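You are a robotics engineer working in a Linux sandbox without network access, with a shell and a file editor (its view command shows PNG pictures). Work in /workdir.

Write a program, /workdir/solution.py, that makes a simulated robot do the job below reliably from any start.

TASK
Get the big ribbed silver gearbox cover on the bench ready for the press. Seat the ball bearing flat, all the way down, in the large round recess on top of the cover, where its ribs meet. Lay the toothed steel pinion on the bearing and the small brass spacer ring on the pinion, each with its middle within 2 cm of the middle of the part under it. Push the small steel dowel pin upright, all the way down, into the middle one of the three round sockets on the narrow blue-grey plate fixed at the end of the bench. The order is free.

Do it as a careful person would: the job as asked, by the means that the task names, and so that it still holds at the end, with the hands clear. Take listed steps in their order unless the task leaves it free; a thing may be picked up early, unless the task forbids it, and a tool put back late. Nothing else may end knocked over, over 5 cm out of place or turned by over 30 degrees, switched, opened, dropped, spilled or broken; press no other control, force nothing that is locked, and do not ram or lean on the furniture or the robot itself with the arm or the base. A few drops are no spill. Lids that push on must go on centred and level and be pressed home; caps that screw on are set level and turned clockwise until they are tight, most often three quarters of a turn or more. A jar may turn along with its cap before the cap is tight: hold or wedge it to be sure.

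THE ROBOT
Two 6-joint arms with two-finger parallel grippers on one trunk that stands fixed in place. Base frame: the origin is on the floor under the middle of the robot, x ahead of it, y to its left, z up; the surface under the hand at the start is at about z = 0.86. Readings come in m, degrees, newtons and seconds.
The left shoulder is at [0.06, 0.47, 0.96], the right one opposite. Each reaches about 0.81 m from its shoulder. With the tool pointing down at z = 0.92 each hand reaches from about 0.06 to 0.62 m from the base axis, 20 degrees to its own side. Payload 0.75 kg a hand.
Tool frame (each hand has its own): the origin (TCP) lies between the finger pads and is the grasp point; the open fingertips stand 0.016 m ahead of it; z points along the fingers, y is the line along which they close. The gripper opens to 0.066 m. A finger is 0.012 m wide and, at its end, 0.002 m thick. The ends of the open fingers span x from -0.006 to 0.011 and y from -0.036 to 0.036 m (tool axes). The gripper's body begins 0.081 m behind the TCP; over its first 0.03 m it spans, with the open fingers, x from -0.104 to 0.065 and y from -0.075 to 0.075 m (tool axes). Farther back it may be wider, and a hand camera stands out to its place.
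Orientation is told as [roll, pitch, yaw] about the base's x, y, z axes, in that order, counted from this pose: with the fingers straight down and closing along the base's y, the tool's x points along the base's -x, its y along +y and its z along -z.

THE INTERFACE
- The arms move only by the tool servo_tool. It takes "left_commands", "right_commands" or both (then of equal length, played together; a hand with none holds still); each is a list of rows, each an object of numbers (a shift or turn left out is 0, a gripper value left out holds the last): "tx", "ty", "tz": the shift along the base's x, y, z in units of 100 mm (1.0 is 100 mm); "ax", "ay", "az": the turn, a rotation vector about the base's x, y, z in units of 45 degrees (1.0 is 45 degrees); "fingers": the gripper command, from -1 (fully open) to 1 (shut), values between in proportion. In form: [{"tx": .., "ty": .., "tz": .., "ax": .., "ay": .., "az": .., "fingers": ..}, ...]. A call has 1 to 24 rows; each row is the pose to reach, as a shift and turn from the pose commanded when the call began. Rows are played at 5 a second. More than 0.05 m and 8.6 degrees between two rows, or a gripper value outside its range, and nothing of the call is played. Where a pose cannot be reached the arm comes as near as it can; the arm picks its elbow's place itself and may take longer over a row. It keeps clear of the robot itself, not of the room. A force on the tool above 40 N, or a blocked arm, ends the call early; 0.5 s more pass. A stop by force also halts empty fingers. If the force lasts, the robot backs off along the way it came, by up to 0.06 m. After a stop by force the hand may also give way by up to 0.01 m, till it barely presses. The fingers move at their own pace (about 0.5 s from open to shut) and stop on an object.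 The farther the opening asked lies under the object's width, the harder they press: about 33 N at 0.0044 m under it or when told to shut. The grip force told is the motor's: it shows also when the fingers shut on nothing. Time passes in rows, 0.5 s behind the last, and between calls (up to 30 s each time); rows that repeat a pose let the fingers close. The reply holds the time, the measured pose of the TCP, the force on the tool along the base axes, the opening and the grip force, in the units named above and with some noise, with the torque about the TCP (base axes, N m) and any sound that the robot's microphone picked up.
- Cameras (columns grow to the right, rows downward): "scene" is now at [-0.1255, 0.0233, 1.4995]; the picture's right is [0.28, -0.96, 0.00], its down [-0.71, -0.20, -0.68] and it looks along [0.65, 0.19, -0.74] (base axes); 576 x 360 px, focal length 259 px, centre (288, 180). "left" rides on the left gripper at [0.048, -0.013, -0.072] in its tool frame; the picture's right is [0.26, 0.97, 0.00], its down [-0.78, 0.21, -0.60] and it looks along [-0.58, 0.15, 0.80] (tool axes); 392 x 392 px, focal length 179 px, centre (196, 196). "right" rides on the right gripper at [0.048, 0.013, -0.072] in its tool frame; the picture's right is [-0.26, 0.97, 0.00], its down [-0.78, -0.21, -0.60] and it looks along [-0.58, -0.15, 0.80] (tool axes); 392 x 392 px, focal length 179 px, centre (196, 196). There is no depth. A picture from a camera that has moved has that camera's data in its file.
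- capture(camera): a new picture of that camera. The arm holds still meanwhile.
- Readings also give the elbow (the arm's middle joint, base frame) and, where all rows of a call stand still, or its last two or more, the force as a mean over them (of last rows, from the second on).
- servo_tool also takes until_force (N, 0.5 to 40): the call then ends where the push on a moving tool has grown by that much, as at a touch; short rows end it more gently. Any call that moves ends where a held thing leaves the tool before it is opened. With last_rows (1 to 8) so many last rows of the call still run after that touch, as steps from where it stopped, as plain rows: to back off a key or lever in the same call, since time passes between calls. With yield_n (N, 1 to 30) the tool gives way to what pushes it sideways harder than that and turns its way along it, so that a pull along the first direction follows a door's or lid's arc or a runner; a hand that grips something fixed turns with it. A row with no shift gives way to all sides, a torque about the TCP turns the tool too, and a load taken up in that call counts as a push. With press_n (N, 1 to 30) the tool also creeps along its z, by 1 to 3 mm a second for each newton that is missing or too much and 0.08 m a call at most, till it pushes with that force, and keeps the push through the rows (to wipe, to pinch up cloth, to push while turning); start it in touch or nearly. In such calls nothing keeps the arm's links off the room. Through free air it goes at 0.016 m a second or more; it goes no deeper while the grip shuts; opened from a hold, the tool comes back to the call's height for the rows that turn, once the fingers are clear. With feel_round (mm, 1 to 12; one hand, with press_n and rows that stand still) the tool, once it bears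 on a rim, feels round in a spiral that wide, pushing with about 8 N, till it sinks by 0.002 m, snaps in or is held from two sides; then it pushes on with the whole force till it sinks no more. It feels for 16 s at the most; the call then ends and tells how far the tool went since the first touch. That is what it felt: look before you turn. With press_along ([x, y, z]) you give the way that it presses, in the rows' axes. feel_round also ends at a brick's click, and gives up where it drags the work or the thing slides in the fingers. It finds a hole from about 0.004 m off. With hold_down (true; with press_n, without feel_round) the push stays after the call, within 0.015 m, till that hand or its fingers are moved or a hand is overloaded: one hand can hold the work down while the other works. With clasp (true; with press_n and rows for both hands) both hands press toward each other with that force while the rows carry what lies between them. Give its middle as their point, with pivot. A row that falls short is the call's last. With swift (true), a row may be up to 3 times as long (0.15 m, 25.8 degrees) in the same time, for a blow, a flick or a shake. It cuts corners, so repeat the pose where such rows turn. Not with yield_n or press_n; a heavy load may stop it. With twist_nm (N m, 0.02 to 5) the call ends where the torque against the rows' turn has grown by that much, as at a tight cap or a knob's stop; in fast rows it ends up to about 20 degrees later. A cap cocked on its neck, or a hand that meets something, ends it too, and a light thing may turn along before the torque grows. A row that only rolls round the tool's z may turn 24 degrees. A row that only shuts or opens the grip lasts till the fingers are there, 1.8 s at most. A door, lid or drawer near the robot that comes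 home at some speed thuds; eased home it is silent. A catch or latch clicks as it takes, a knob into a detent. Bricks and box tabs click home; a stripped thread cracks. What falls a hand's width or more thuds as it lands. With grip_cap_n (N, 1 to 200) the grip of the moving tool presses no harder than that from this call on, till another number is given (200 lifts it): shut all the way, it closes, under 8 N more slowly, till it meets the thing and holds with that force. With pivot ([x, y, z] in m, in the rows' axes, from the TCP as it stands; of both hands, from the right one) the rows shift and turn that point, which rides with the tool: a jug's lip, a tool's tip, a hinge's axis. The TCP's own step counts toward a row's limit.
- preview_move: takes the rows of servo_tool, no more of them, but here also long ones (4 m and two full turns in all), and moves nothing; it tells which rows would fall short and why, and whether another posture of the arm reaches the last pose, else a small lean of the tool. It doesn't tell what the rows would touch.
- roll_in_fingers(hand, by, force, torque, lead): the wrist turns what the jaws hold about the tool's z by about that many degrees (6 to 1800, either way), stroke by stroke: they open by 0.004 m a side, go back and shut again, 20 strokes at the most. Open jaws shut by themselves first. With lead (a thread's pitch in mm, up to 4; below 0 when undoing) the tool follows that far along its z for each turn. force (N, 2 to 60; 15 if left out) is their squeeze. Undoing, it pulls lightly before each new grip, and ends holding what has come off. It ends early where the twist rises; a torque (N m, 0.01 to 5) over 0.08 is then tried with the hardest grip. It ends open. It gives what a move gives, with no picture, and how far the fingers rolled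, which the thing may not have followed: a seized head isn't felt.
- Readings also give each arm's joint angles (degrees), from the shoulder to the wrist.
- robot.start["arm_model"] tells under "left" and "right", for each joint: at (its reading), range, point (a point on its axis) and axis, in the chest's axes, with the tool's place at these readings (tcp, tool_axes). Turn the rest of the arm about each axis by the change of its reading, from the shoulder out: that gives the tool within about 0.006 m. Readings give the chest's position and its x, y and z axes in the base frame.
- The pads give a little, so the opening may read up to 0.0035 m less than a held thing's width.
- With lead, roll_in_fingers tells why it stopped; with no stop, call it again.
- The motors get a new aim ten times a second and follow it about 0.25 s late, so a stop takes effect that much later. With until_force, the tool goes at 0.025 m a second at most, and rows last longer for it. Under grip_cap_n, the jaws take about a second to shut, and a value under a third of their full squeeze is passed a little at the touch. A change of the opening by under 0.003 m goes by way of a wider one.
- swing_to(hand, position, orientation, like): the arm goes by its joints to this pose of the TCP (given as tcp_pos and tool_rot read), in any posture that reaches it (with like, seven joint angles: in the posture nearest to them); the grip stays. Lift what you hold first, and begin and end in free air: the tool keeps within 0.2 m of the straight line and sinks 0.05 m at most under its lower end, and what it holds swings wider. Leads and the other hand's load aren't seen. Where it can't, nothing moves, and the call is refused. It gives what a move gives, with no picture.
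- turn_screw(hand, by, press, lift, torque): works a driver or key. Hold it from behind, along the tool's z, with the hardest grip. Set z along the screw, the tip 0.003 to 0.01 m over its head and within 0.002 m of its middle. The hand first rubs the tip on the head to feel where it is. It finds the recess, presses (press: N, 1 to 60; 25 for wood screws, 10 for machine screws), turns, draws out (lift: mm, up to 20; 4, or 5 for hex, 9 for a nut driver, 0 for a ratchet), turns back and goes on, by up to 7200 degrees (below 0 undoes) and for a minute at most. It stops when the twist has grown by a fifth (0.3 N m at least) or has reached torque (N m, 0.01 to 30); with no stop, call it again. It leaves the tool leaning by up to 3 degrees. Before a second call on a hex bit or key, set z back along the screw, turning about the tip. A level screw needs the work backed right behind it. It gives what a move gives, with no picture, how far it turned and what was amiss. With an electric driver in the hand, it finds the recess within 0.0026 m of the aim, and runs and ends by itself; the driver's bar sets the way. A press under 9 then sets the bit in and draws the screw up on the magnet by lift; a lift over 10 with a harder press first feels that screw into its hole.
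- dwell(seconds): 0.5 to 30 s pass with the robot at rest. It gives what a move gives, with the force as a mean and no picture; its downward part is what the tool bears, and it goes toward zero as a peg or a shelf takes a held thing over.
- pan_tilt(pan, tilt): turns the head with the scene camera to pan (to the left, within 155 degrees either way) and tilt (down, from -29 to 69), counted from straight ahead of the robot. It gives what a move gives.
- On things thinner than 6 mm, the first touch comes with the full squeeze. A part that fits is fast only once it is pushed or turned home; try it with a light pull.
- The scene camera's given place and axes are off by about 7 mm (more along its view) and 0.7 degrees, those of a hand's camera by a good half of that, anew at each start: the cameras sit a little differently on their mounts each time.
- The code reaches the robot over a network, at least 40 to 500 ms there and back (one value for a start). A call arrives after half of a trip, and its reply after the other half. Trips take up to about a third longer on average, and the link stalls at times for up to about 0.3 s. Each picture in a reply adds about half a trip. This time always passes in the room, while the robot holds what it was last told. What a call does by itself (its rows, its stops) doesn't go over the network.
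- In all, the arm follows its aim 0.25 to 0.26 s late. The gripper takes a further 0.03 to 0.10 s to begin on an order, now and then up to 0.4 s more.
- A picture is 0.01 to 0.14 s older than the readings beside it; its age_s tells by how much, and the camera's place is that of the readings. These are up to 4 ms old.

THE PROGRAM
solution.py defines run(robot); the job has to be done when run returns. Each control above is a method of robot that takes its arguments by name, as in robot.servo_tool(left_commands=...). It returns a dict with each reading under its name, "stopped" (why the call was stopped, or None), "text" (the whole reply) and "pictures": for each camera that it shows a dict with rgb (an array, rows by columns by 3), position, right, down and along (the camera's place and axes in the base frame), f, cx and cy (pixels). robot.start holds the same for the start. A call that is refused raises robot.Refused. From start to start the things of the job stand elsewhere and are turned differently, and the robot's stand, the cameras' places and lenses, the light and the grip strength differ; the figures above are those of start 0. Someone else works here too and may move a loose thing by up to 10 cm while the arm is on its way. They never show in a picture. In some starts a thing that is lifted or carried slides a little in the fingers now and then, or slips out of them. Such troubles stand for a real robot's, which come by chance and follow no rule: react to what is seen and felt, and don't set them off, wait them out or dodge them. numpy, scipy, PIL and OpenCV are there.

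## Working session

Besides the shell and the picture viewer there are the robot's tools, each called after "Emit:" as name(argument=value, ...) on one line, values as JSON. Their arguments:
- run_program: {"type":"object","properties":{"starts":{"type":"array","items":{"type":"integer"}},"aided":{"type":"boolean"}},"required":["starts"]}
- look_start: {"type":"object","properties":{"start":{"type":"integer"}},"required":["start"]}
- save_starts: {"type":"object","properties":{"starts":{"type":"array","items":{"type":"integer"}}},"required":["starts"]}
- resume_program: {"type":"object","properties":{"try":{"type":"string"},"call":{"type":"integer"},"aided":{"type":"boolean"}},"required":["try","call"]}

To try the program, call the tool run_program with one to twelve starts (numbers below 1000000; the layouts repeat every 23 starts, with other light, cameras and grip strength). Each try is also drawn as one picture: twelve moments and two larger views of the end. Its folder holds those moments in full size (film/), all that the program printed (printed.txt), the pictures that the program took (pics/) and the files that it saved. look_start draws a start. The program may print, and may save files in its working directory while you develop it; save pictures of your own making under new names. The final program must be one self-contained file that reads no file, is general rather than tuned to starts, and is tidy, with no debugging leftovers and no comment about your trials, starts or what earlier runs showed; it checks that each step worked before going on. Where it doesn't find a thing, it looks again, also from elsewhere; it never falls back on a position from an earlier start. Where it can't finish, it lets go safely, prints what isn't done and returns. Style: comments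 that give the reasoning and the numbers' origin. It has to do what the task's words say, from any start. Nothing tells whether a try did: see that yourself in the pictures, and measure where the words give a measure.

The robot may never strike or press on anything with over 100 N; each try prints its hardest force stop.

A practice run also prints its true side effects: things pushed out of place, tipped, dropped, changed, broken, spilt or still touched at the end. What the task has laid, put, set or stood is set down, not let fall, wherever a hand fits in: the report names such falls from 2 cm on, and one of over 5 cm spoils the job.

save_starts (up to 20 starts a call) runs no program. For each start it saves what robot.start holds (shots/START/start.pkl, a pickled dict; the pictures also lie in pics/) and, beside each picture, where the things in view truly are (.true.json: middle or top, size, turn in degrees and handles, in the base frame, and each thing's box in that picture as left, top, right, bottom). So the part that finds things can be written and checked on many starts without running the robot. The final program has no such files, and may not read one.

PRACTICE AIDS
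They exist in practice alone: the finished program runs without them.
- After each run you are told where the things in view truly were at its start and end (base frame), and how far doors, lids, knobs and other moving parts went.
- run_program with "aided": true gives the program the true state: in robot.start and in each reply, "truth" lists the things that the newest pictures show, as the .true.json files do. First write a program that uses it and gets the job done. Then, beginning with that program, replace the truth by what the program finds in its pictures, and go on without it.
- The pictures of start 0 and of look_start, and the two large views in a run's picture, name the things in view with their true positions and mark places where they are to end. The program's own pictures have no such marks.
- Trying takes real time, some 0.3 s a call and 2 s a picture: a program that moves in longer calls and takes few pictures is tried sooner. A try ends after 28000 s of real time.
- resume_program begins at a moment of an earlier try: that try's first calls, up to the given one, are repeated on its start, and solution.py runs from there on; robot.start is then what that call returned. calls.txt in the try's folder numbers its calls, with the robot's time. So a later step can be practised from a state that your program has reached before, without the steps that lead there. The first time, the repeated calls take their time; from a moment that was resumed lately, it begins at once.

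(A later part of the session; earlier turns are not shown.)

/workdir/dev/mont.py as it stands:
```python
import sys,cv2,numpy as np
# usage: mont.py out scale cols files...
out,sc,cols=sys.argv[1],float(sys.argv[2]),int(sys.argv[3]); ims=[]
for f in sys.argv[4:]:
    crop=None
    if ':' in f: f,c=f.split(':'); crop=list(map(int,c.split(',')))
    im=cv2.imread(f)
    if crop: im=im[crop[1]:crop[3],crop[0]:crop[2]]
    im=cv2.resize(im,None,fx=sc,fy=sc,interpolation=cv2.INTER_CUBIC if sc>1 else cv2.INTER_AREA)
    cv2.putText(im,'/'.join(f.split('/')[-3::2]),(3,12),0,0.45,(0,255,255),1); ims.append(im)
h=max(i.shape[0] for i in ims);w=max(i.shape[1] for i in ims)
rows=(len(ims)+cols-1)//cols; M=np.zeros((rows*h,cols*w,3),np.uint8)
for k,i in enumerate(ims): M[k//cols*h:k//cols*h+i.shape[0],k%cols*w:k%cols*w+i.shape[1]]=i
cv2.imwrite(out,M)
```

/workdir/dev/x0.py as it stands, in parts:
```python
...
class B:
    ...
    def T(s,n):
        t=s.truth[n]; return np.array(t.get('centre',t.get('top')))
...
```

```bash
cd /workdir; python3 -c "import matplotlib; print(matplotlib.__version__)"; cat > dev/kin.py <<'E'
import numpy as np
from scipy.spatial.transform import Rotation as Rot
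R0=np.diag([-1.,1,-1])
def rot(v): return Rot.from_rotvec(v).as_matrix()
def rv(R): return Rot.from_matrix(R).as_rotvec()
J6=[0,1,3,4,5,6]
class K:
    def __init__(s,start,h):
        m=start['arm_model'][h]
        s.q0=np.radians(m['at'])[J6]; s.pt=np.array(m['point'])[J6]+start['chest position']; s.ax=np.array(m['axis'])[J6]; s.ax/=np.linalg.norm(s.ax,axis=1)[:,None]
        s.p=np.array(m['tcp'])+start['chest position']; s.R=Rot.from_matrix(np.array(m['tool_axes']).T).as_matrix()
    def fk(s,q):
        R=np.eye(3);t=np.zeros(3);A=[];P=[]
        for i in range(6):
            A.append(R@s.ax[i]);P.append(R@s.pt[i]+t)
            Ri=rot(s.ax[i]*(q[i]-s.q0[i])); t=R@(s.pt[i]-Ri@s.pt[i])+t; R=R@Ri
        p=R@s.p+t; A=np.array(A);P=np.array(P)
        return p,R@s.R,np.vstack([np.cross(A,p-P).T,A.T])
    def ik(s,p,R,q):
        q=q.copy()
        for i in range(30):
            p1,R1,J=s.fk(q); e=np.r_[p-p1,rv(R@R1.T)]
            if np.abs(e).max()<1e-7:break
            q+=np.linalg.solve(J.T@J+1e-7*np.eye(6),J.T@e)
        return q
def rpose(r,h): return np.array(r[h+'_tcp_pos']),Rot.from_euler('xyz',r[h+'_tool_rot'],degrees=True).as_matrix()@R0
E
cat > /tmp/a.py <<'E'
import sys; sys.path.insert(0,'dev')
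from kin import *; import pickle
np.set_printoptions(precision=2,suppress=True,linewidth=200)
rec=pickle.load(open('runs/005_start0/rec.pkl','rb')); st=pickle.load(open('shots/0/start.pkl','rb'))
k={h:K(st,h) for h in('left','right')}
es=[]
for i,(tag,h,p,R,r) in enumerate(rec):
    q=np.radians(r[h+'_joint angles'])[J6]; pm,Rm=rpose(r,h)
    pf,Rf,J=k[h].fk(q); es.append(np.r_[(pf-pm)*1000,np.degrees(rv(Rf@Rm.T))])
    qc=k[h].ik(p,R,q); qm=k[h].ik(pm,Rm,q)
    tau=J.T@np.r_[r[h+'_wrist_force'],r[h+'_ft_torque']]
    if h=='left' and (i<34 or 60<=i<84): print(tag[:9].ljust(9),np.round(p*1000,0),(pm-p)*1000,'dq',np.degrees(qc-qm),'tau',tau)
es=np.array(es);print(es.mean(0),es.std(0),np.abs(es).max(0))
E
python3 /tmp/a.py
```

```text
go        [ 570.  220. 1031.] [-4.9  3.3 -3.5] dq [ 0.4   0.56 -1.34 -0.93 -0.42  0.51] tau [ 0.15  2.8   6.62 -0.05  5.04 -0.  ]
go dwell  [ 570.  220. 1031.] [-3.9  3.1 -3.8] dq [ 0.44  0.48 -1.31 -0.98 -0.18  0.66] tau [ 0.09  2.76  6.5  -0.03  4.95  0.03]
go dwell  [ 570.  220. 1031.] [-3.7  3.  -3.6] dq [ 0.44  0.42 -1.17 -0.98 -0.26  0.66] tau [ 0.41  1.67  5.59  0.01  4.65 -0.02]
go dwell  [ 570.  220. 1031.] [-3.4  3.  -3.4] dq [ 0.46  0.43 -1.17 -0.98 -0.16  0.68] tau [0.24 1.94 5.12 0.01 4.04 0.04]
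go dwell  [ 570.  220. 1031.] [-3.2  2.9 -2.9] dq [ 0.45  0.36 -0.96 -0.94 -0.3   0.56] tau [ 0.72  1.32  4.53  0.1   3.77 -0.02]
go        [570. 220. 981.] [-2.2  2.9 -5.1] dq [ 0.48 -0.16 -0.47 -0.98 -0.47  0.66] tau [-0.14 -2.12 -4.09 -0.09 -2.43  0.01]
go dwell  [570. 220. 981.] [-2.3  3.  -6.2] dq [ 0.49 -0.15 -0.7  -0.98 -0.26  0.67] tau [ 0.06 -2.9  -4.64  0.02 -2.47  0.04]
go dwell  [570. 220. 981.] [-2.4  3.  -6.5] dq [ 0.48 -0.21 -0.63 -0.98 -0.36  0.66] tau [-0.14 -1.97 -3.43 -0.05 -1.91  0.02]
go dwell  [570. 220. 981.] [-2.5  3.1 -6.7] dq [ 0.49 -0.18 -0.72 -0.98 -0.31  0.67] tau [-0.09 -2.09 -3.31 -0.05 -1.75  0.07]
go dwell  [570. 220. 981.] [-2.7  3.1 -7.1] dq [ 0.48 -0.15 -0.85 -0.98 -0.21  0.66] tau [ 0.15 -1.78 -2.93 -0.04 -1.53 -0.03]
ramp0     [572. 220. 981.] [-4.3  2.9 -5.5] dq [ 0.38  0.35 -1.42 -0.94  0.06  0.55] tau [ 0.18  2.97  6.22 -0.04  3.8  -0.01]
ramp0     [574. 220. 981.] [-3.9  1.8 -2.5] dq [ 0.31  0.44 -1.06 -0.98 -0.09  0.69] tau [-0.24  2.56  6.81 -0.22  4.54 -0.03]
ramp0     [576. 220. 981.] [-4.1  0.8 -2.2] dq [ 0.2   0.54 -1.22 -0.94  0.17  0.56] tau [ 0.36  0.2   2.47  0.04  2.24 -0.01]
ramp0     [578. 220. 981.] [-3.7  0.6 -3.1] dq [ 0.19  0.5  -1.36 -0.94  0.44  0.56] tau [0.46 2.91 6.89 0.03 4.61 0.03]
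ramp0     [580. 220. 981.] [-3.5  1.2 -3.7] dq [ 0.27  0.6  -1.66 -0.97  0.75  0.64] tau [ 0.66  2.66  6.6   0.09  4.38 -0.02]
ramp0     [582. 220. 981.] [-3.3  0.8 -3.7] dq [ 0.23  0.44 -1.38 -0.95  0.52  0.59] tau [ 0.12  2.58  6.74 -0.05  4.58  0.01]
ramp0     [580. 220. 981.] [-1.1  0.8 -3.8] dq [ 0.34 -0.12 -0.41 -0.99  0.02  0.7 ] tau [ 0.11 -2.11 -2.93 -0.01 -1.54 -0.01]
ramp0     [578. 220. 981.] [ 0.3  1.  -5.3] dq [ 0.43 -0.59  0.14 -1.02 -0.26  0.8 ] tau [ 0.17 -2.63 -4.18  0.04 -2.31 -0.02]
ramp0     [576. 220. 981.] [  0.5   1.5 -10.5] dq [ 0.53 -1.06  0.04 -1.16 -0.2   0.96] tau [-0.12 -1.6  -4.64 -0.02 -3.14 -0.01]
ramp0     [574. 220. 981.] [  0.9   2.2 -15.4] dq [ 0.62 -1.48 -0.11 -1.19 -0.03  1.07] tau [-0.06 -1.53 -5.45  0.01 -3.83 -0.03]
ramp0     [572. 220. 981.] [  0.7   2.7 -19.8] dq [ 0.66 -1.86 -0.2  -1.21 -0.05  1.12] tau [-0.83 -0.74 -6.2  -0.21 -4.78 -0.02]
ramp0     [570. 220. 981.] [ -0.1   2.4 -21.1] dq [ 0.6  -1.83 -0.49 -1.19  0.11  1.06] tau [-0.53 -1.16 -6.58 -0.04 -4.87  0.03]
ramp0     [568. 220. 981.] [  0.2   2.4 -20. ] dq [ 0.61 -1.87 -0.23 -1.2  -0.11  1.08] tau [-0.44 -1.45 -6.7  -0.05 -4.83 -0.02]
ramp0     [566. 220. 981.] [ -0.1   1.4 -20. ] dq [ 0.5  -1.91 -0.18 -1.17 -0.12  0.96] tau [-0.51 -1.5  -6.72 -0.05 -4.8   0.01]
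ramp0     [564. 220. 981.] [ -0.1   1.9 -20.1] dq [ 0.56 -1.86 -0.29 -1.2  -0.06  1.03] tau [-0.02 -0.79 -6.16  0.12 -4.6   0.01]
ramp0     [562. 220. 981.] [ -0.6   0.5 -20.8] dq [ 0.38 -1.92 -0.33 -1.11  0.05  0.73] tau [-0.57 -0.54 -5.42 -0.12 -4.1  -0.02]
ramp0     [560. 220. 981.] [  0.    1.5 -21.1] dq [ 0.53 -1.95 -0.35 -1.2   0.1   1.01] tau [ 0.03 -1.56 -6.94  0.12 -4.83 -0.01]
ramp0     [558. 220. 981.] [ -0.3   1.1 -21. ] dq [ 0.47 -1.86 -0.51 -1.19  0.28  0.96] tau [-0.65 -1.22 -6.49 -0.1  -4.6   0.  ]
ramp0     [560. 220. 981.] [ -2.4   1.  -20.5] dq [ 0.35 -1.44 -1.11 -1.15  0.45  0.83] tau [-0.62  2.77  1.31 -0.18 -0.22 -0.02]
ramp0     [562. 220. 981.] [ -3.8   0.8 -17.4] dq [ 0.26 -0.94 -1.37 -1.11  0.42  0.72] tau [0.07 3.88 4.23 0.01 1.65 0.03]
ramp0     [564. 220. 981.] [ -3.8   0.  -12.6] dq [ 0.17 -0.53 -1.24 -1.07  0.37  0.62] tau [0.32 3.02 4.58 0.08 2.38 0.02]
ramp0     [566. 220. 981.] [-3.6  0.7 -8.6] dq [ 0.21 -0.1  -1.26 -0.97  0.36  0.61] tau [ 0.83  3.19  5.76  0.18  3.25 -0.01]
ramp0     [568. 220. 981.] [-4.4  0.3 -5.4] dq [ 0.17  0.39 -1.55 -1.06  0.56  0.61] tau [-0.2   2.38  5.86 -0.16  3.71 -0.01]
ramp0     [570. 220. 981.] [-3.9  0.3 -2. ] dq [ 0.15  0.58 -1.29 -0.94  0.4   0.54] tau [0.5  2.14 6.26 0.09 4.17 0.02]
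ramp2     [570. 220. 990.] [ -1.7   1.5 -14.8] dq [ 0.39 -0.85 -1.09 -1.01  0.43  0.76] tau [-0.07  3.92  4.87 -0.12  2.27 -0.03]
ramp2     [570. 220. 993.] [ -1.9   1.5 -16.1] dq [ 0.38 -0.88 -1.26 -1.    0.53  0.74] tau [ 0.09  4.    4.77 -0.03  2.18 -0.  ]
ramp2     [570. 220. 996.] [ -2.2   1.7 -15.9] dq [ 0.4  -0.84 -1.26 -1.03  0.4   0.85] tau [-0.05  3.76  4.54 -0.05  2.1  -0.  ]
ramp2     [570. 220. 999.] [ -1.6   1.3 -14.1] dq [ 0.38 -0.81 -1.01 -1.03  0.32  0.83] tau [ 0.46  3.52  4.93  0.07  2.55 -0.01]
ramp2     [570. 220. 996.] [ -1.4   1.2 -10.7] dq [ 0.38 -0.77 -0.46 -1.03 -0.18  0.83] tau [0.47 0.85 0.72 0.13 0.45 0.03]
ramp2     [570. 220. 993.] [ 0.4  0.4 -7.3] dq [ 0.38 -0.74  0.02 -1.   -0.08  0.73] tau [ 0.37 -2.43 -4.    0.15 -2.22  0.  ]
ramp2     [570. 220. 990.] [ 0.2  0.6 -8.1] dq [ 0.39 -0.85  0.1  -1.   -0.25  0.75] tau [-0.03 -2.28 -4.62 -0.01 -2.8  -0.04]
ramp2     [570. 220. 987.] [-0.1  0.7 -8.2] dq [ 0.39 -0.79 -0.03 -1.01 -0.19  0.76] tau [ 0.59 -2.32 -4.65  0.17 -2.78 -0.04]
ramp2     [570. 220. 984.] [ -0.9   1.2 -10.7] dq [ 0.4  -0.7  -0.63 -1.02  0.23  0.79] tau [-0.16 -2.33 -5.05 -0.1  -3.1  -0.05]
ramp2     [570. 220. 981.] [-0.3  0.9 -8.3] dq [ 0.4  -0.68 -0.26 -1.02  0.03  0.79] tau [-0.72 -2.5  -4.75 -0.22 -2.74  0.01]
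ramp2     [570. 220. 978.] [-0.3  1.2 -8.3] dq [ 0.43 -0.58 -0.44 -1.04  0.21  0.84] tau [-0.35 -2.13 -4.39 -0.1  -2.6   0.02]
ramp2     [570. 220. 975.] [-0.1  0.9 -7.3] dq [ 0.39 -0.57 -0.3  -0.99  0.16  0.7 ] tau [ 0.06 -2.48 -4.43  0.01 -2.46 -0.04]
ramp2     [570. 220. 972.] [-0.7  1.3 -7.2] dq [ 0.42 -0.56 -0.25 -1.04 -0.1   0.85] tau [-0.1  -2.   -3.66 -0.05 -2.03 -0.  ]
ramp2     [570. 220. 969.] [-0.8  1.5 -6.8] dq [ 0.42 -0.44 -0.39 -1.01  0.02  0.75] tau [-0.14 -2.4  -4.27 -0.03 -2.34 -0.  ]
ramp2     [570. 220. 966.] [-0.6  1.5 -4.9] dq [ 0.43 -0.37 -0.17 -1.02 -0.17  0.77] tau [ 0.35 -2.7  -3.91  0.05 -1.91 -0.02]
ramp2     [570. 220. 963.] [-1.3  1.7 -5.7] dq [ 0.42 -0.31 -0.41 -1.02 -0.09  0.77] tau [-0.38 -2.19 -4.27 -0.12 -2.41 -0.01]
ramp2     [570. 220. 966.] [-1.8  1.9 -8.9] dq [ 0.41 -0.35 -0.93 -1.02  0.37  0.76] tau [-0.4   0.14 -0.18 -0.14 -0.39  0.01]
ramp2     [570. 220. 969.] [ -2.8   2.2 -11. ] dq [ 0.43 -0.45 -1.08 -1.13  0.22  0.82] tau [-0.21  3.23  4.98 -0.13  2.62 -0.02]
ramp2     [570. 220. 972.] [-1.9  1.7 -9.2] dq [ 0.44 -0.47 -0.74 -1.16  0.1   0.92] tau [ 0.21  2.99  5.31  0.01  2.99 -0.  ]
ramp2     [570. 220. 975.] [ -2.7   2.1 -11.8] dq [ 0.44 -0.54 -1.05 -1.16  0.19  0.91] tau [ 0.41  3.35  4.93  0.07  2.54 -0.01]
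ramp2     [570. 220. 978.] [ -3.1   2.3 -14.5] dq [ 0.44 -0.56 -1.51 -1.15  0.57  0.91] tau [0.22 3.37 4.27 0.02 1.96 0.01]
ramp2     [570. 220. 981.] [ -2.9   2.1 -15.5] dq [ 0.43 -0.7  -1.45 -1.14  0.54  0.89] tau [-0.21  3.43  4.56 -0.09  2.19  0.  ]
rramp0    [570. 220. 981.] [ -2.3   3.4 -10.8] dq [ 0.57 -0.32 -1.26 -1.12  0.32  0.96] tau [-0.25  3.15  4.81 -0.03  2.52 -0.02]
rramp0    [570. 220. 981.] [-2.4  2.9 -7.6] dq [ 0.58  0.06 -1.37 -1.31  0.51  0.83] tau [-0.53  2.97  5.93 -0.14  3.6  -0.04]
[-0.02 -0.02  0.18 -0.    0.    0.  ] [0.22 0.31 0.4  0.04 0.06 0.05] [0.65 0.77 1.1  0.12 0.16 0.14]Traceback (most recent call last):
  File "<string>", line 1, in <module>
    import matplotlib; print(matplotlib.__version__)
    ^^^^^^^^^^^^^^^^^
ModuleNotFoundError: No module named 'matplotlib'
```

```bash
cd /workdir; cat > dev/plot.py <<'E'
import numpy as np,cv2
COL=[(200,60,0),(0,0,220),(0,150,0),(150,0,150),(0,140,200),(90,90,90),(160,160,0)]
def plot(series,w=560,h=260,title='',dots=False):
    im=np.full((h,w,3),255,np.uint8)
    xs=np.concatenate([np.asarray(s[0],float) for s in series]);ys=np.concatenate([np.asarray(s[1],float) for s in series])
    x0,x1,y0,y1=xs.min(),xs.max()+1e-9,ys.min(),ys.max()+1e-9
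    f=lambda x,y:np.c_[45+(np.asarray(x)-x0)/(x1-x0)*(w-55),h-20-(np.asarray(y)-y0)/(y1-y0)*(h-40)].astype(np.int32)
    for v in np.linspace(y0,y1,5):
        p=f([x0,x1],[v,v]);cv2.line(im,tuple(p[0]),tuple(p[1]),(225,225,225));cv2.putText(im,'%.2f'%v,(0,p[0,1]+4),0,0.35,(0,0,0))
    for v in np.linspace(x0,x1,5): cv2.putText(im,'%.1f'%v,(f([v],[y0])[0,0]-22,h-4),0,0.35,(0,0,0))
    for i,s in enumerate(series):
        P=f(s[0],s[1])
        if not dots: cv2.polylines(im,[P],False,COL[i%7],1,cv2.LINE_AA)
        for p in P: cv2.circle(im,tuple(p),1,COL[i%7],-1)
    cv2.putText(im,title,(50,13),0,0.45,(0,0,0)); return im
def grid(ims,cols):
    while len(ims)%cols: ims=ims+[np.full_like(ims[0],255)]
    return np.vstack([np.hstack(ims[i:i+cols]) for i in range(0,len(ims),cols)])
E
cat > /tmp/a.py <<'E'
import sys; sys.path.insert(0,'dev')
from kin import *; from plot import *; import pickle
rec=pickle.load(open('runs/005_start0/rec.pkl','rb')); st=pickle.load(open('shots/0/start.pkl','rb'))
k={h:K(st,h) for h in('left','right')}; ims=[[],[]]
for n,H in enumerate(('left','right')):
    QC=[];QM=[]
    for i,(tag,h,p,R,r) in enumerate(rec):
        if h!=H or 'ramp' not in tag: continue
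        q=np.radians(r[h+'_joint angles'])[J6]; pm,Rm=rpose(r,h)
        QC.append(k[h].ik(p,R,q)); QM.append(k[h].ik(pm,Rm,q))
    QC=np.degrees(QC);QM=np.degrees(QM);t=np.arange(len(QC))
    for j in range(6): ims[n].append(plot([(t,QC[:,j]),(t,QM[:,j])],w=800,h=200,title=f'{H} j{j}'))
cv2.imwrite('v/a.png',np.hstack([np.vstack(i) for i in ims]))
E
python3 /tmp/a.py
```

```text
(no output)
```

View /workdir/v/a.png

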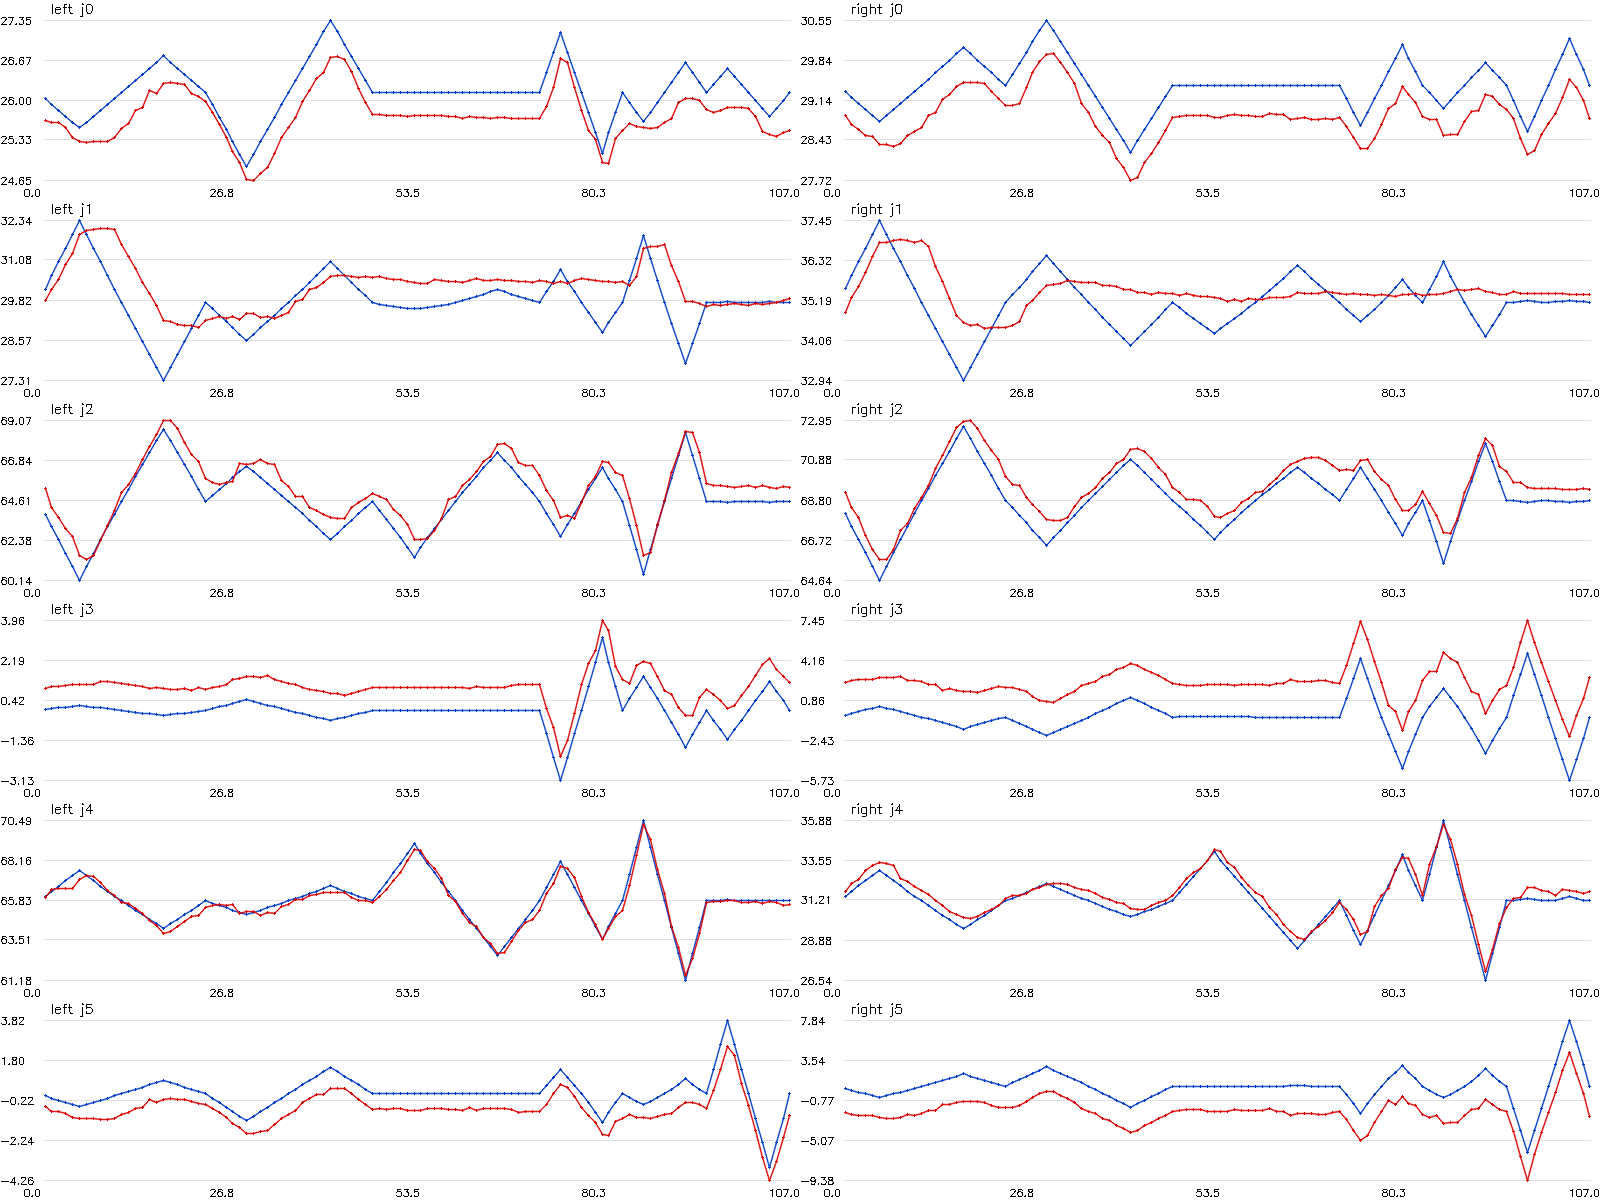

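```bash
cd /workdir
cd runs/005_start0/pics; python3 /workdir/dev/mont.py /workdir/v/a.png 0.62 8 $(ls *left.png *right.png | grep -v ^000)
```

```text
(no output)
```

View /workdir/v/a.png

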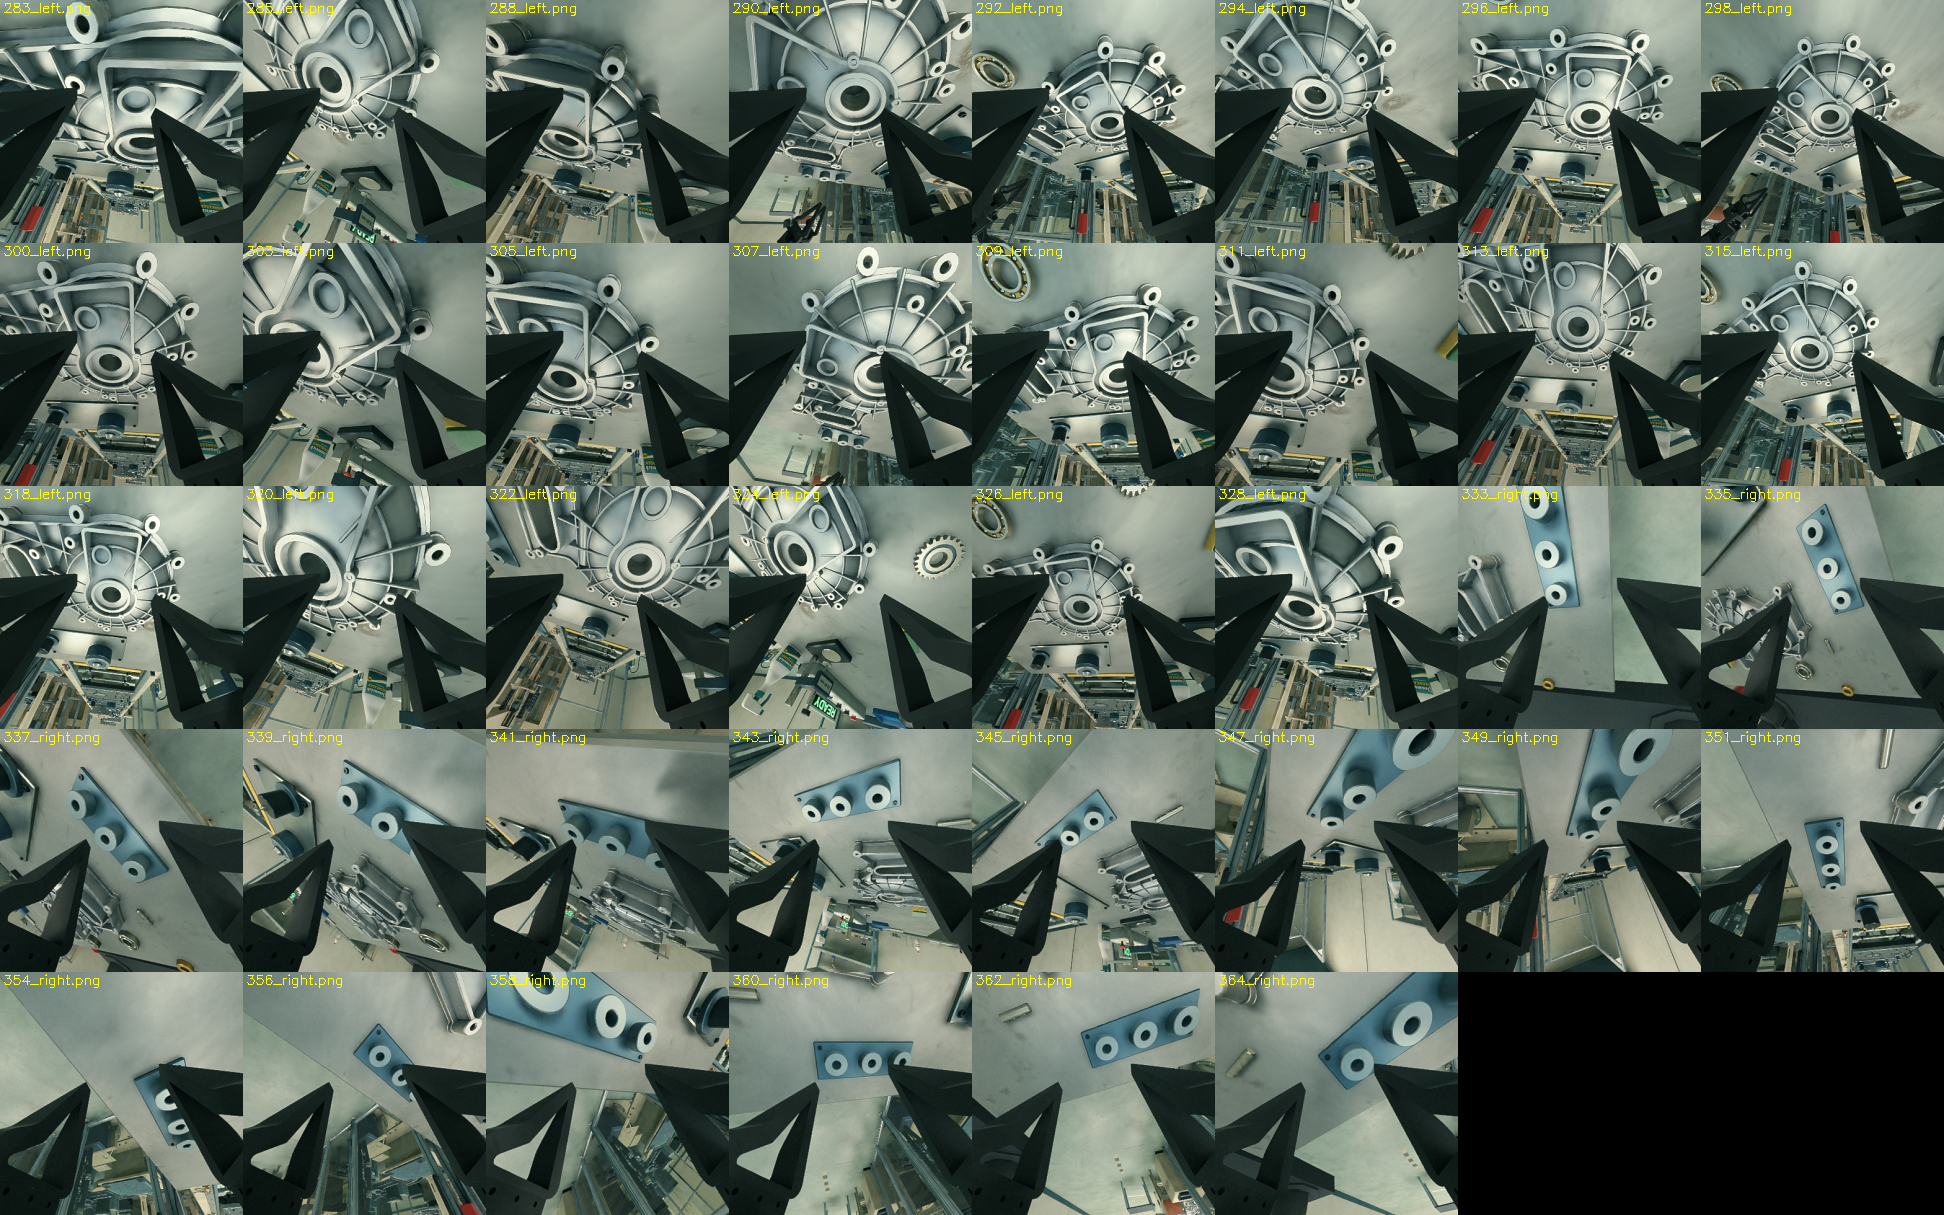

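```bash
cd /workdir; cat > dev/vis0.py <<'E'
import numpy as np,cv2,json,pickle
from kin import *
class Pic:
    def __init__(s,d):
        s.rgb=d['rgb']; s.p=np.array(d['position'],float)
        s.R=Rot.from_matrix(np.array([d['right'],d['down'],d['along']],float).T).as_matrix(); s.f=d['f']; s.c=np.array([d['cx'],d['cy']],float)-0.5
        s.g=cv2.cvtColor(s.rgb,cv2.COLOR_RGB2GRAY).astype(np.float32)
    def proj(s,P):
        Q=(np.asarray(P)-s.p)@s.R; return Q[...,:2]/np.maximum(Q[...,2:],1e-4)*s.f+s.c
    def onplane(s,uv,z):
        uv=np.atleast_2d(uv).astype(float); d=np.c_[(uv-s.c)/s.f,np.ones(len(uv))]@s.R.T
        return s.p+d*((z-s.p[2])/d[:,2:])
    def rect(s,c,half,mm,z):
        n=int(2*half/mm); a=(np.arange(n)-n/2+.5)*mm
        X,Y=np.meshgrid(a,a); P=np.stack([c[0]+X,c[1]-Y,np.full_like(X,z)],-1)
        uv=s.proj(P).astype(np.float32); return cv2.remap(s.rgb[...,::-1],uv[...,0],uv[...,1],cv2.INTER_CUBIC)
def load(f):
    d=json.load(open(f[:-4]+'.json')); d['rgb']=cv2.imread(f)[...,::-1].copy(); p=Pic(d); p.name=f; return p
def gridlines(im,half,mm,step):
    n=im.shape[0]
    for v in np.arange(-int(half/step)*step,half,step):
        k=int(n/2+v/mm)
        for u in np.arange(-int(half/step)*step,half,step): cv2.circle(im,(k,int(n/2+u/mm)),1,(0,0,255),-1)
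        cv2.putText(im,'%d'%round(v*1000),(k-10,10),0,0.35,(0,255,255)); cv2.putText(im,'%d'%round(-v*1000),(0,k+4),0,0.35,(0,255,255))
    return im
E
cat > /tmp/a.py <<'E'
import sys; sys.path.insert(0,'dev')
from vis0 import *
o=[]
for f in ['313_left','326_left']:
    p=load(f'runs/005_start0/pics/{f}.png'); o.append(gridlines(p.rect([.57,.22],.19,.0004,.93),.19,.0004,.02))
cv2.imwrite('v/a.png',np.hstack(o))
E
python3 /tmp/a.py
```

```text
(no output)
```

View /workdir/v/a.png

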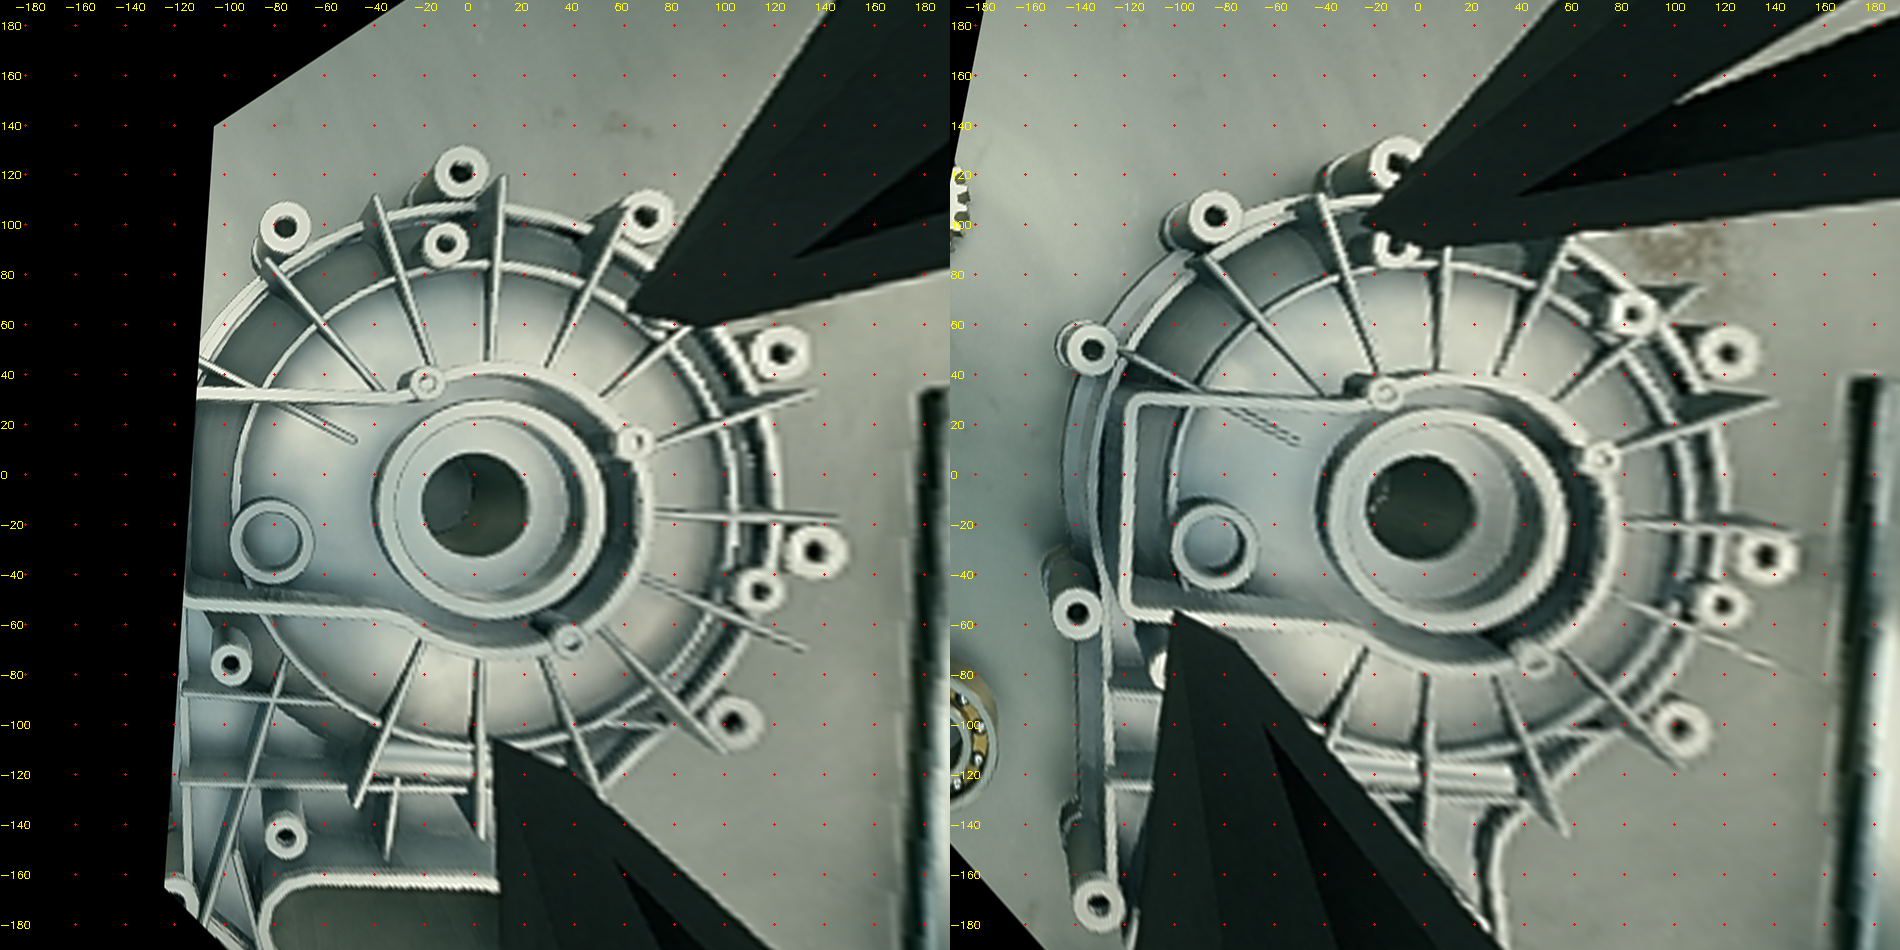

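```bash
cd /workdir; cat > dev/ba1.py <<'E'
import sys; sys.path.insert(0,'dev')
from vis0 import *; import glob
from scipy.optimize import least_squares
np.set_printoptions(precision=1,suppress=True,linewidth=200)
files=sorted(glob.glob('runs/005_start0/pics/[1-9]*left.png'))+[f'runs/004_start0/pics/00{k}_left.png' for k in (3,7,9)]
pics=[load(f) for f in files]; read=[(p.p.copy(),p.R.copy()) for p in pics]
i1=[i for i,f in enumerate(files) if '313' in f][0]; i2=[i for i,f in enumerate(files) if '326' in f][0]
a=dict(A=(286,227),B=(461,172),C=(647,216),D=(781,353),E=(816,551),F=(734,720),G=(446,243),H=(759,591),I=(231,663),J=(286,835),K=(427,383),L=(634,441),M=(569,640),hole=(475,504),rim=(491,510),sr=(272,540))
b=dict(A=(1215,216),B=(1396,163),D=(1728,353),E=(1766,555),F=(1680,727),H=(1723,606),N=(1092,348),O=(1077,613),P=(1099,903),Q=(1631,313),K=(1386,393),L=(1601,458),M=(1535,663),hole=(1422,507),rim=(1441,521),sr=(1215,545))
names=sorted(set(a)|set(b)); obs=[]; X=np.zeros((len(names),3))
for i,d,o in((i2,b,950),(i1,a,0)):
    for n,(u,v) in d.items():
        uv=pics[i].proj([.57+(u-o-475)*.0004,.22+(475-v)*.0004,.93]); obs.append((i,names.index(n),uv))
        X[names.index(n)]=pics[i].onplane(uv,.93 if n in('K','L','M','rim') else .91)[0]
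X[:,:2]+=[.57,.22]-X[names.index('hole'),:2]
def ba(obs,X,zs):
    cams=sorted({o[0] for o in obs}); Z0=X[:,2].copy()
    I=np.array([cams.index(o[0]) for o in obs]);Jx=np.array([o[1] for o in obs]);UV=np.array([o[2] for o in obs])
    P0=np.array([read[i][0] for i in cams]);RR=np.array([read[i][1] for i in cams])
    def f(x):
        c=x[:6*len(cams)].reshape(-1,6);Y=x[6*len(cams):].reshape(-1,3)
        R=Rot.from_rotvec(c[:,3:]).as_matrix()@RR;Q=np.einsum('ni,nij->nj',Y[Jx]-(P0+c[:,:3])[I],R[I])
        return np.r_[(Q[:,:2]/Q[:,2:]*179.2+195.5-UV).ravel()/.4,(c[:,:3]/.01).ravel(),(c[:,3:]/.06).ravel(),(Y[:,2]-Z0)/zs,(Y[names.index('hole')]-[.57,.22,.911])/.0001]
    x0=np.r_[np.concatenate([np.r_[pics[i].p-read[i][0],rv(pics[i].R@read[i][1].T)] for i in cams]),X.ravel()]
    r=least_squares(f,x0,loss='soft_l1',x_scale=.01,max_nfev=40)
    for k,i in enumerate(cams): pics[i].p=read[i][0]+r.x[6*k:6*k+3]; pics[i].R=rot(r.x[6*k+3:6*k+6])@read[i][1]
    print('rms',np.median(np.abs(r.fun[:2*len(obs)]))*.4,len(obs)); return r.x[6*len(cams):].reshape(-1,3)
X=ba(obs,X,.004)
yy,xx=np.mgrid[-14:15,-14:15]; rr=np.hypot(xx,yy)
def tmpl(ri,ro): return cv2.GaussianBlur(np.where(rr<ri,0,np.where(rr<ro,1,.45)).astype(np.float32),(0,0),.8)
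def find(p,x,ri,ro,rng):
    mm=ro/11.; half=(14.5+rng/mm)*mm; im=p.rect(x,half,mm,x[2]); g=cv2.cvtColor(im,cv2.COLOR_BGR2GRAY).astype(np.float32)
    m=cv2.matchTemplate(g,tmpl(ri/mm,ro/mm),cv2.TM_CCOEFF_NORMED); return m,mm
dim={n:(.0042,.0098) for n in names}; dim.update(hole=(.021,.03),rim=None,sr=None,K=None,L=None,M=None)
for k in 'GHIJQ': dim[k]=(.0035,.008)
dp=pics[i1].p-read[i1][0]; dR=pics[i1].R@read[i1][1].T
for i,p in enumerate(pics):
    if i not in(i1,i2): p.p=p.p+dp; p.R=dR@p.R
for rng in(.016,.008,.004,.003):
    o2=[o for o in obs if o[0] in(i1,i2) and dim[names[o[1]]] is None]
    for i,p in enumerate(pics):
        mine=[]
        for j,n in enumerate(names):
            if dim[n] is None: continue
            m,mm=find(p,X[j],*dim[n],rng); _,v,_,(u0,v0)=cv2.minMaxLoc(m)
            if v<.72 or min(u0,v0)==0 or max(u0,v0)==len(m)-1: continue
            sp=lambda a,b,c:.5*(a-c)/(a-2*b+c)
            u=u0+sp(*m[v0,u0-1:u0+2])-(len(m)-1)/2;w=v0+sp(*m[v0-1:v0+2,u0])-(len(m)-1)/2
            mine.append((i,j,p.proj(X[j]+[u*mm,-w*mm,0])))
        if len(mine)>=4:o2+=mine
    X=ba(o2,X,.02); obs=o2
for n,x in zip(names,X): print(n,(x-[.57,.22,.911])*1000,sum(o[1]==names.index(n) for o in obs))
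for i,p in enumerate(pics): print(files[i][-12:-9],sum(o[0]==i for o in obs),(p.p-read[i][0])*1000,np.degrees(rv(p.R@read[i][1].T)))
pickle.dump((files,[(p.p,p.R) for p in pics],dict(zip(names,X))),open('dev/ba1.pkl','wb'))
E
python3 dev/ba1.py
```

```text
rms 0.08912096708939998 32
rms 0.030779936930215968 58
rms 0.041044433866801455 10
rms 0.038582421570239944 10
rms 0.03818714532884826 10
A [-2626320.8  3283238.8       -6.6] 0
B [1639187.   399805.9      -2.4] 0
C [1357543.4 -392595.3      -1. ] 0
D [-1333001.  -1775556.4       -0.6] 0
E [ 1207064.8 -1273339.8       -1.2] 0
F [-522486.4  374552.5      -2.5] 0
G [-102138.3  -88236.1       1.3] 0
H [ 260702.3 -169314.8      16.7] 0
I [1202845.3  424231.9       4.9] 0
J [ 147241.6 -187501.1       5.8] 0
K [-18.8  35.6  19.8] 2
L [61.4 11.6 23.1] 2
M [ 34.  -66.3  24.8] 2
N [-130.3   52.2  -14.7] 0
O [-136.5  -71.2  -18. ] 0
P [-130.3 -187.8   -1. ] 0
Q [668.2  87.9  -1. ] 0
hole [0. 0. 0.] 0
rim [ 12.3 -17.7   9.7] 2
sr [-79.8 -29.8   7.1] 2
283 0 [-0.3 -2.4 -2.1] [ 4.1  1.7 -0.1]
285 0 [-0.3 -2.4 -2.1] [ 4.1  1.7 -0.1]
288 0 [-0.3 -2.4 -2.1] [ 4.1  1.7 -0.1]
290 0 [-0.3 -2.4 -2.1] [ 4.1  1.7 -0.1]
292 0 [ 1.7  1.5 -4.4] [0.3 0.6 0.2]
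294 0 [ 3.8 -2.2  2.6] [-0.1  0.8  0. ]
296 0 [-0.3 -2.4 -2.1] [ 4.1  1.7 -0.1]
298 0 [ 0.2 -0.7 -0.4] [0.2 0.4 0.3]
300 0 [ 1.3  0.4 -2.3] [0.1 0.5 0.4]
303 0 [-0.3 -2.4 -2.1] [ 4.1  1.7 -0.1]
305 0 [-0.3 -2.4 -2.1] [ 4.1  1.7 -0.1]
307 0 [-0.3 -2.4 -2.1] [ 4.1  1.7 -0.1]
309 0 [-0.3 -2.4 -2.1] [ 4.1  1.7 -0.1]
311 0 [-0.3 -2.4 -2.1] [ 4.1  1.7 -0.1]
313 5 [-0.   0.5  2.1] [-0.3  0.1 -0.5]
315 0 [-0.3  0.6 -1.1] [-0.3  0.4  0.2]
318 0 [-2.7  0.5 -1.3] [0.4 0.4 0.2]
320 0 [-0.3 -2.4 -2.1] [ 4.1  1.7 -0.1]
322 0 [-0.3 -2.4 -2.1] [ 4.1  1.7 -0.1]
324 0 [-0.3 -2.4 -2.1] [ 4.1  1.7 -0.1]
326 5 [ 0.  -0.5 -2. ] [0.5 0.2 0.4]
328 0 [-0.3 -2.4 -2.1] [ 4.1  1.7 -0.1]
003 0 [ 0.8 -1.3  2.8] [0.3 0.3 0.2]
007 0 [-0.3 -2.4 -2.1] [ 4.1  1.7 -0.1]
009 0 [-0.3 -2.4 -2.1] [ 4.1  1.7 -0.1]
```

```bash
cd /workdir; python3 - <<'E'
s=open('dev/ba1.py').read()
s=s.replace("(Y[:,2]-Z0)/zs,(Y[names.index('hole')]-[.57,.22,.911])/.0001]","(Y[:,2]-Z0)/zs,((Y-X)/.03).ravel(),(Y[names.index('hole')]-[.57,.22,.911])/.001,(Y[names.index('rim')]-[.57,.22,.928])/[.001,.001,.003]]")
s=s.replace("r=least_squares(f,x0,loss='soft_l1',x_scale=.01,max_nfev=40)","r=least_squares(f,x0,x_scale='jac',max_nfev=30);r=least_squares(f,r.x,loss='soft_l1',x_scale='jac',max_nfev=30)")
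s=s.replace("v<.72","v<.6").replace("for rng in(.016,.008,.004,.003)","print((X-[.57,.22,.911])*1000)\nfor rng in(.016,.012,.008,.004,.003)")
s=s.replace("print((X-[.57,.22,.911])*1000)\n","")
open('dev/ba1.py','w').write(s)
E
python3 dev/ba1.py
```

```text
rms 0.06071324966072211 32
rms 0.0675472800431578 157
rms 0.06573551993818683 166
rms 0.06203345312647457 154
rms 0.06157032035464738 161
rms 0.061342840108665087 162
A [-80.3 123.9 -11.3] 8
B [ -2.8 147.5  -6.3] 13
C [ 76.9 126.8  -3.3] 3
D [131.   67.2  -1.3] 8
E [144.9 -17.5  -2.1] 13
F [112.6 -90.7  -4.8] 15
G [-17.8 107.5  12.1] 15
H [104.1 -30.3  14.9] 17
I [-102.3  -70.2    2.7] 11
J [ -78.3 -140.3    3.2] 7
K [-28.6  48.8  20.5] 2
L [47.5 27.3 24.6] 2
M [ 23.1 -48.4  24.2] 2
N [-133.6   62.4  -16.7] 5
O [-137.9  -59.2  -20.2] 8
P [-125.2 -189.   -20.8] 3
Q [70.6 82.  16.3] 10
hole [ 0.4 -0.1  0.8] 16
rim [-0.2 -1.2 13.4] 2
sr [-86.4 -16.7   5.2] 2
283 0 [-0.5 -0.3  0.3] [3.4 1.8 0.6]
285 0 [-0.5 -0.3  0.3] [3.4 1.8 0.6]
288 0 [-0.5 -0.3  0.3] [3.4 1.8 0.6]
290 4 [2.1 2.8 0.8] [1.6 1.  1.2]
292 7 [-0.4  5.9 -4.5] [1.7 1.1 1.5]
294 10 [1.1 3.5 0.9] [1.  1.4 1. ]
296 12 [-2.2  5.4 -5.5] [2.2 1.  1.7]
298 8 [-0.6  4.2 -0.8] [1.5 1.2 1.2]
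300 11 [ 0.1  5.7 -2.4] [1.8 1.1 1.6]
303 0 [-0.5 -0.3  0.3] [3.4 1.8 0.6]
305 4 [ 1.1  8.7 -4. ] [1.5 0.8 1.4]
307 6 [2.1 2.6 0.8] [1.9 1.  1.4]
309 9 [-1.2  6.4 -4.9] [2.5 1.  1.6]
311 7 [-1.5  6.5 -1.6] [1.8 0.9 1.6]
313 16 [-2.9  3.8 -0.9] [1.9 1.3 1.2]
315 9 [-0.8  4.8 -0.8] [1.3 1.3 1.1]
318 11 [-3.   5.  -3.2] [1.9 1.1 1.4]
320 0 [ 0.3  6.8 -1.4] [1.  1.3 1.3]
322 7 [-2.4  3.8 -6.1] [2.  1.1 1.5]
324 8 [-5.1  5.8 -7.6] [1.2 1.3 1.5]
326 15 [-3.3  4.8 -2.2] [1.9 1.1 1.3]
328 0 [-0.5 -0.3  0.3] [3.4 1.8 0.6]
003 9 [-0.4  5.1  1.5] [2.  1.1 1.3]
007 5 [0.5 6.8 1.5] [2.1 1.  1.4]
009 4 [2.2 7.4 0.4] [1.8 1.  1.6]
```

```bash
cd /workdir; cat > /tmp/a.py <<'E'
import sys; sys.path.insert(0,'dev')
from vis0 import *
np.set_printoptions(precision=1,suppress=True,linewidth=200)
files,poses,X=pickle.load(open('dev/ba1.pkl','rb'))
B=np.array([X[k] for k in 'ABDEFNOP']); n=np.linalg.svd(B-B.mean(0))[2][2]; n*=np.sign(n[2])
L=rot(np.cross(n,[0,0,1])); c=np.array([.57,.22,.911]); h=X['hole']
X={k:L@(v-h) for k,v in X.items()}; poses=[(L@(p-h),L@R) for p,R in poses]
for k,v in X.items(): print(k,v*1000,end='; ')
pickle.dump((files,poses,X),open('dev/ba1l.pkl','wb'))
o=[]
for f,z in [('313',.017),('007',.017)]:
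    i=[i for i,g in enumerate(files) if f+'_left' in g][0]; p=load(files[i]); p.p,p.R=poses[i]
    o.append(gridlines(p.rect([-.03,0],.1,.00022,z),.1,.00022,.01))
cv2.imwrite('v/a.png',np.hstack(o))
E
python3 /tmp/a.py
```

```text
A [-81.3 123.8 -10.1]; B [ -3.6 147.4 -10.1]; C [ 76.1 126.8 -11.3]; D [130.3  67.2 -11.1]; E [144.1 -17.6 -10.9]; F [111.8 -90.7 -10.1]; G [-17.6 107.8  10. ]; H [104.4 -30.    8.7]; I [-102.3  -69.9    9.5]; J [ -78.3 -140.    10.1]; K [-27.8  49.3  20.4]; L [48.4 27.9 20.5]; M [ 24.1 -47.8  23.2]; N [-134.8   62.1  -10.9]; O [-139.2  -59.5  -11.5]; P [-126.5 -189.3  -10.1]; Q [70.9 82.3  9.6]; hole [0. 0. 0.]; rim [ 0.1 -0.8 12.7]; sr [-86.4 -16.5   9.9]; 
```

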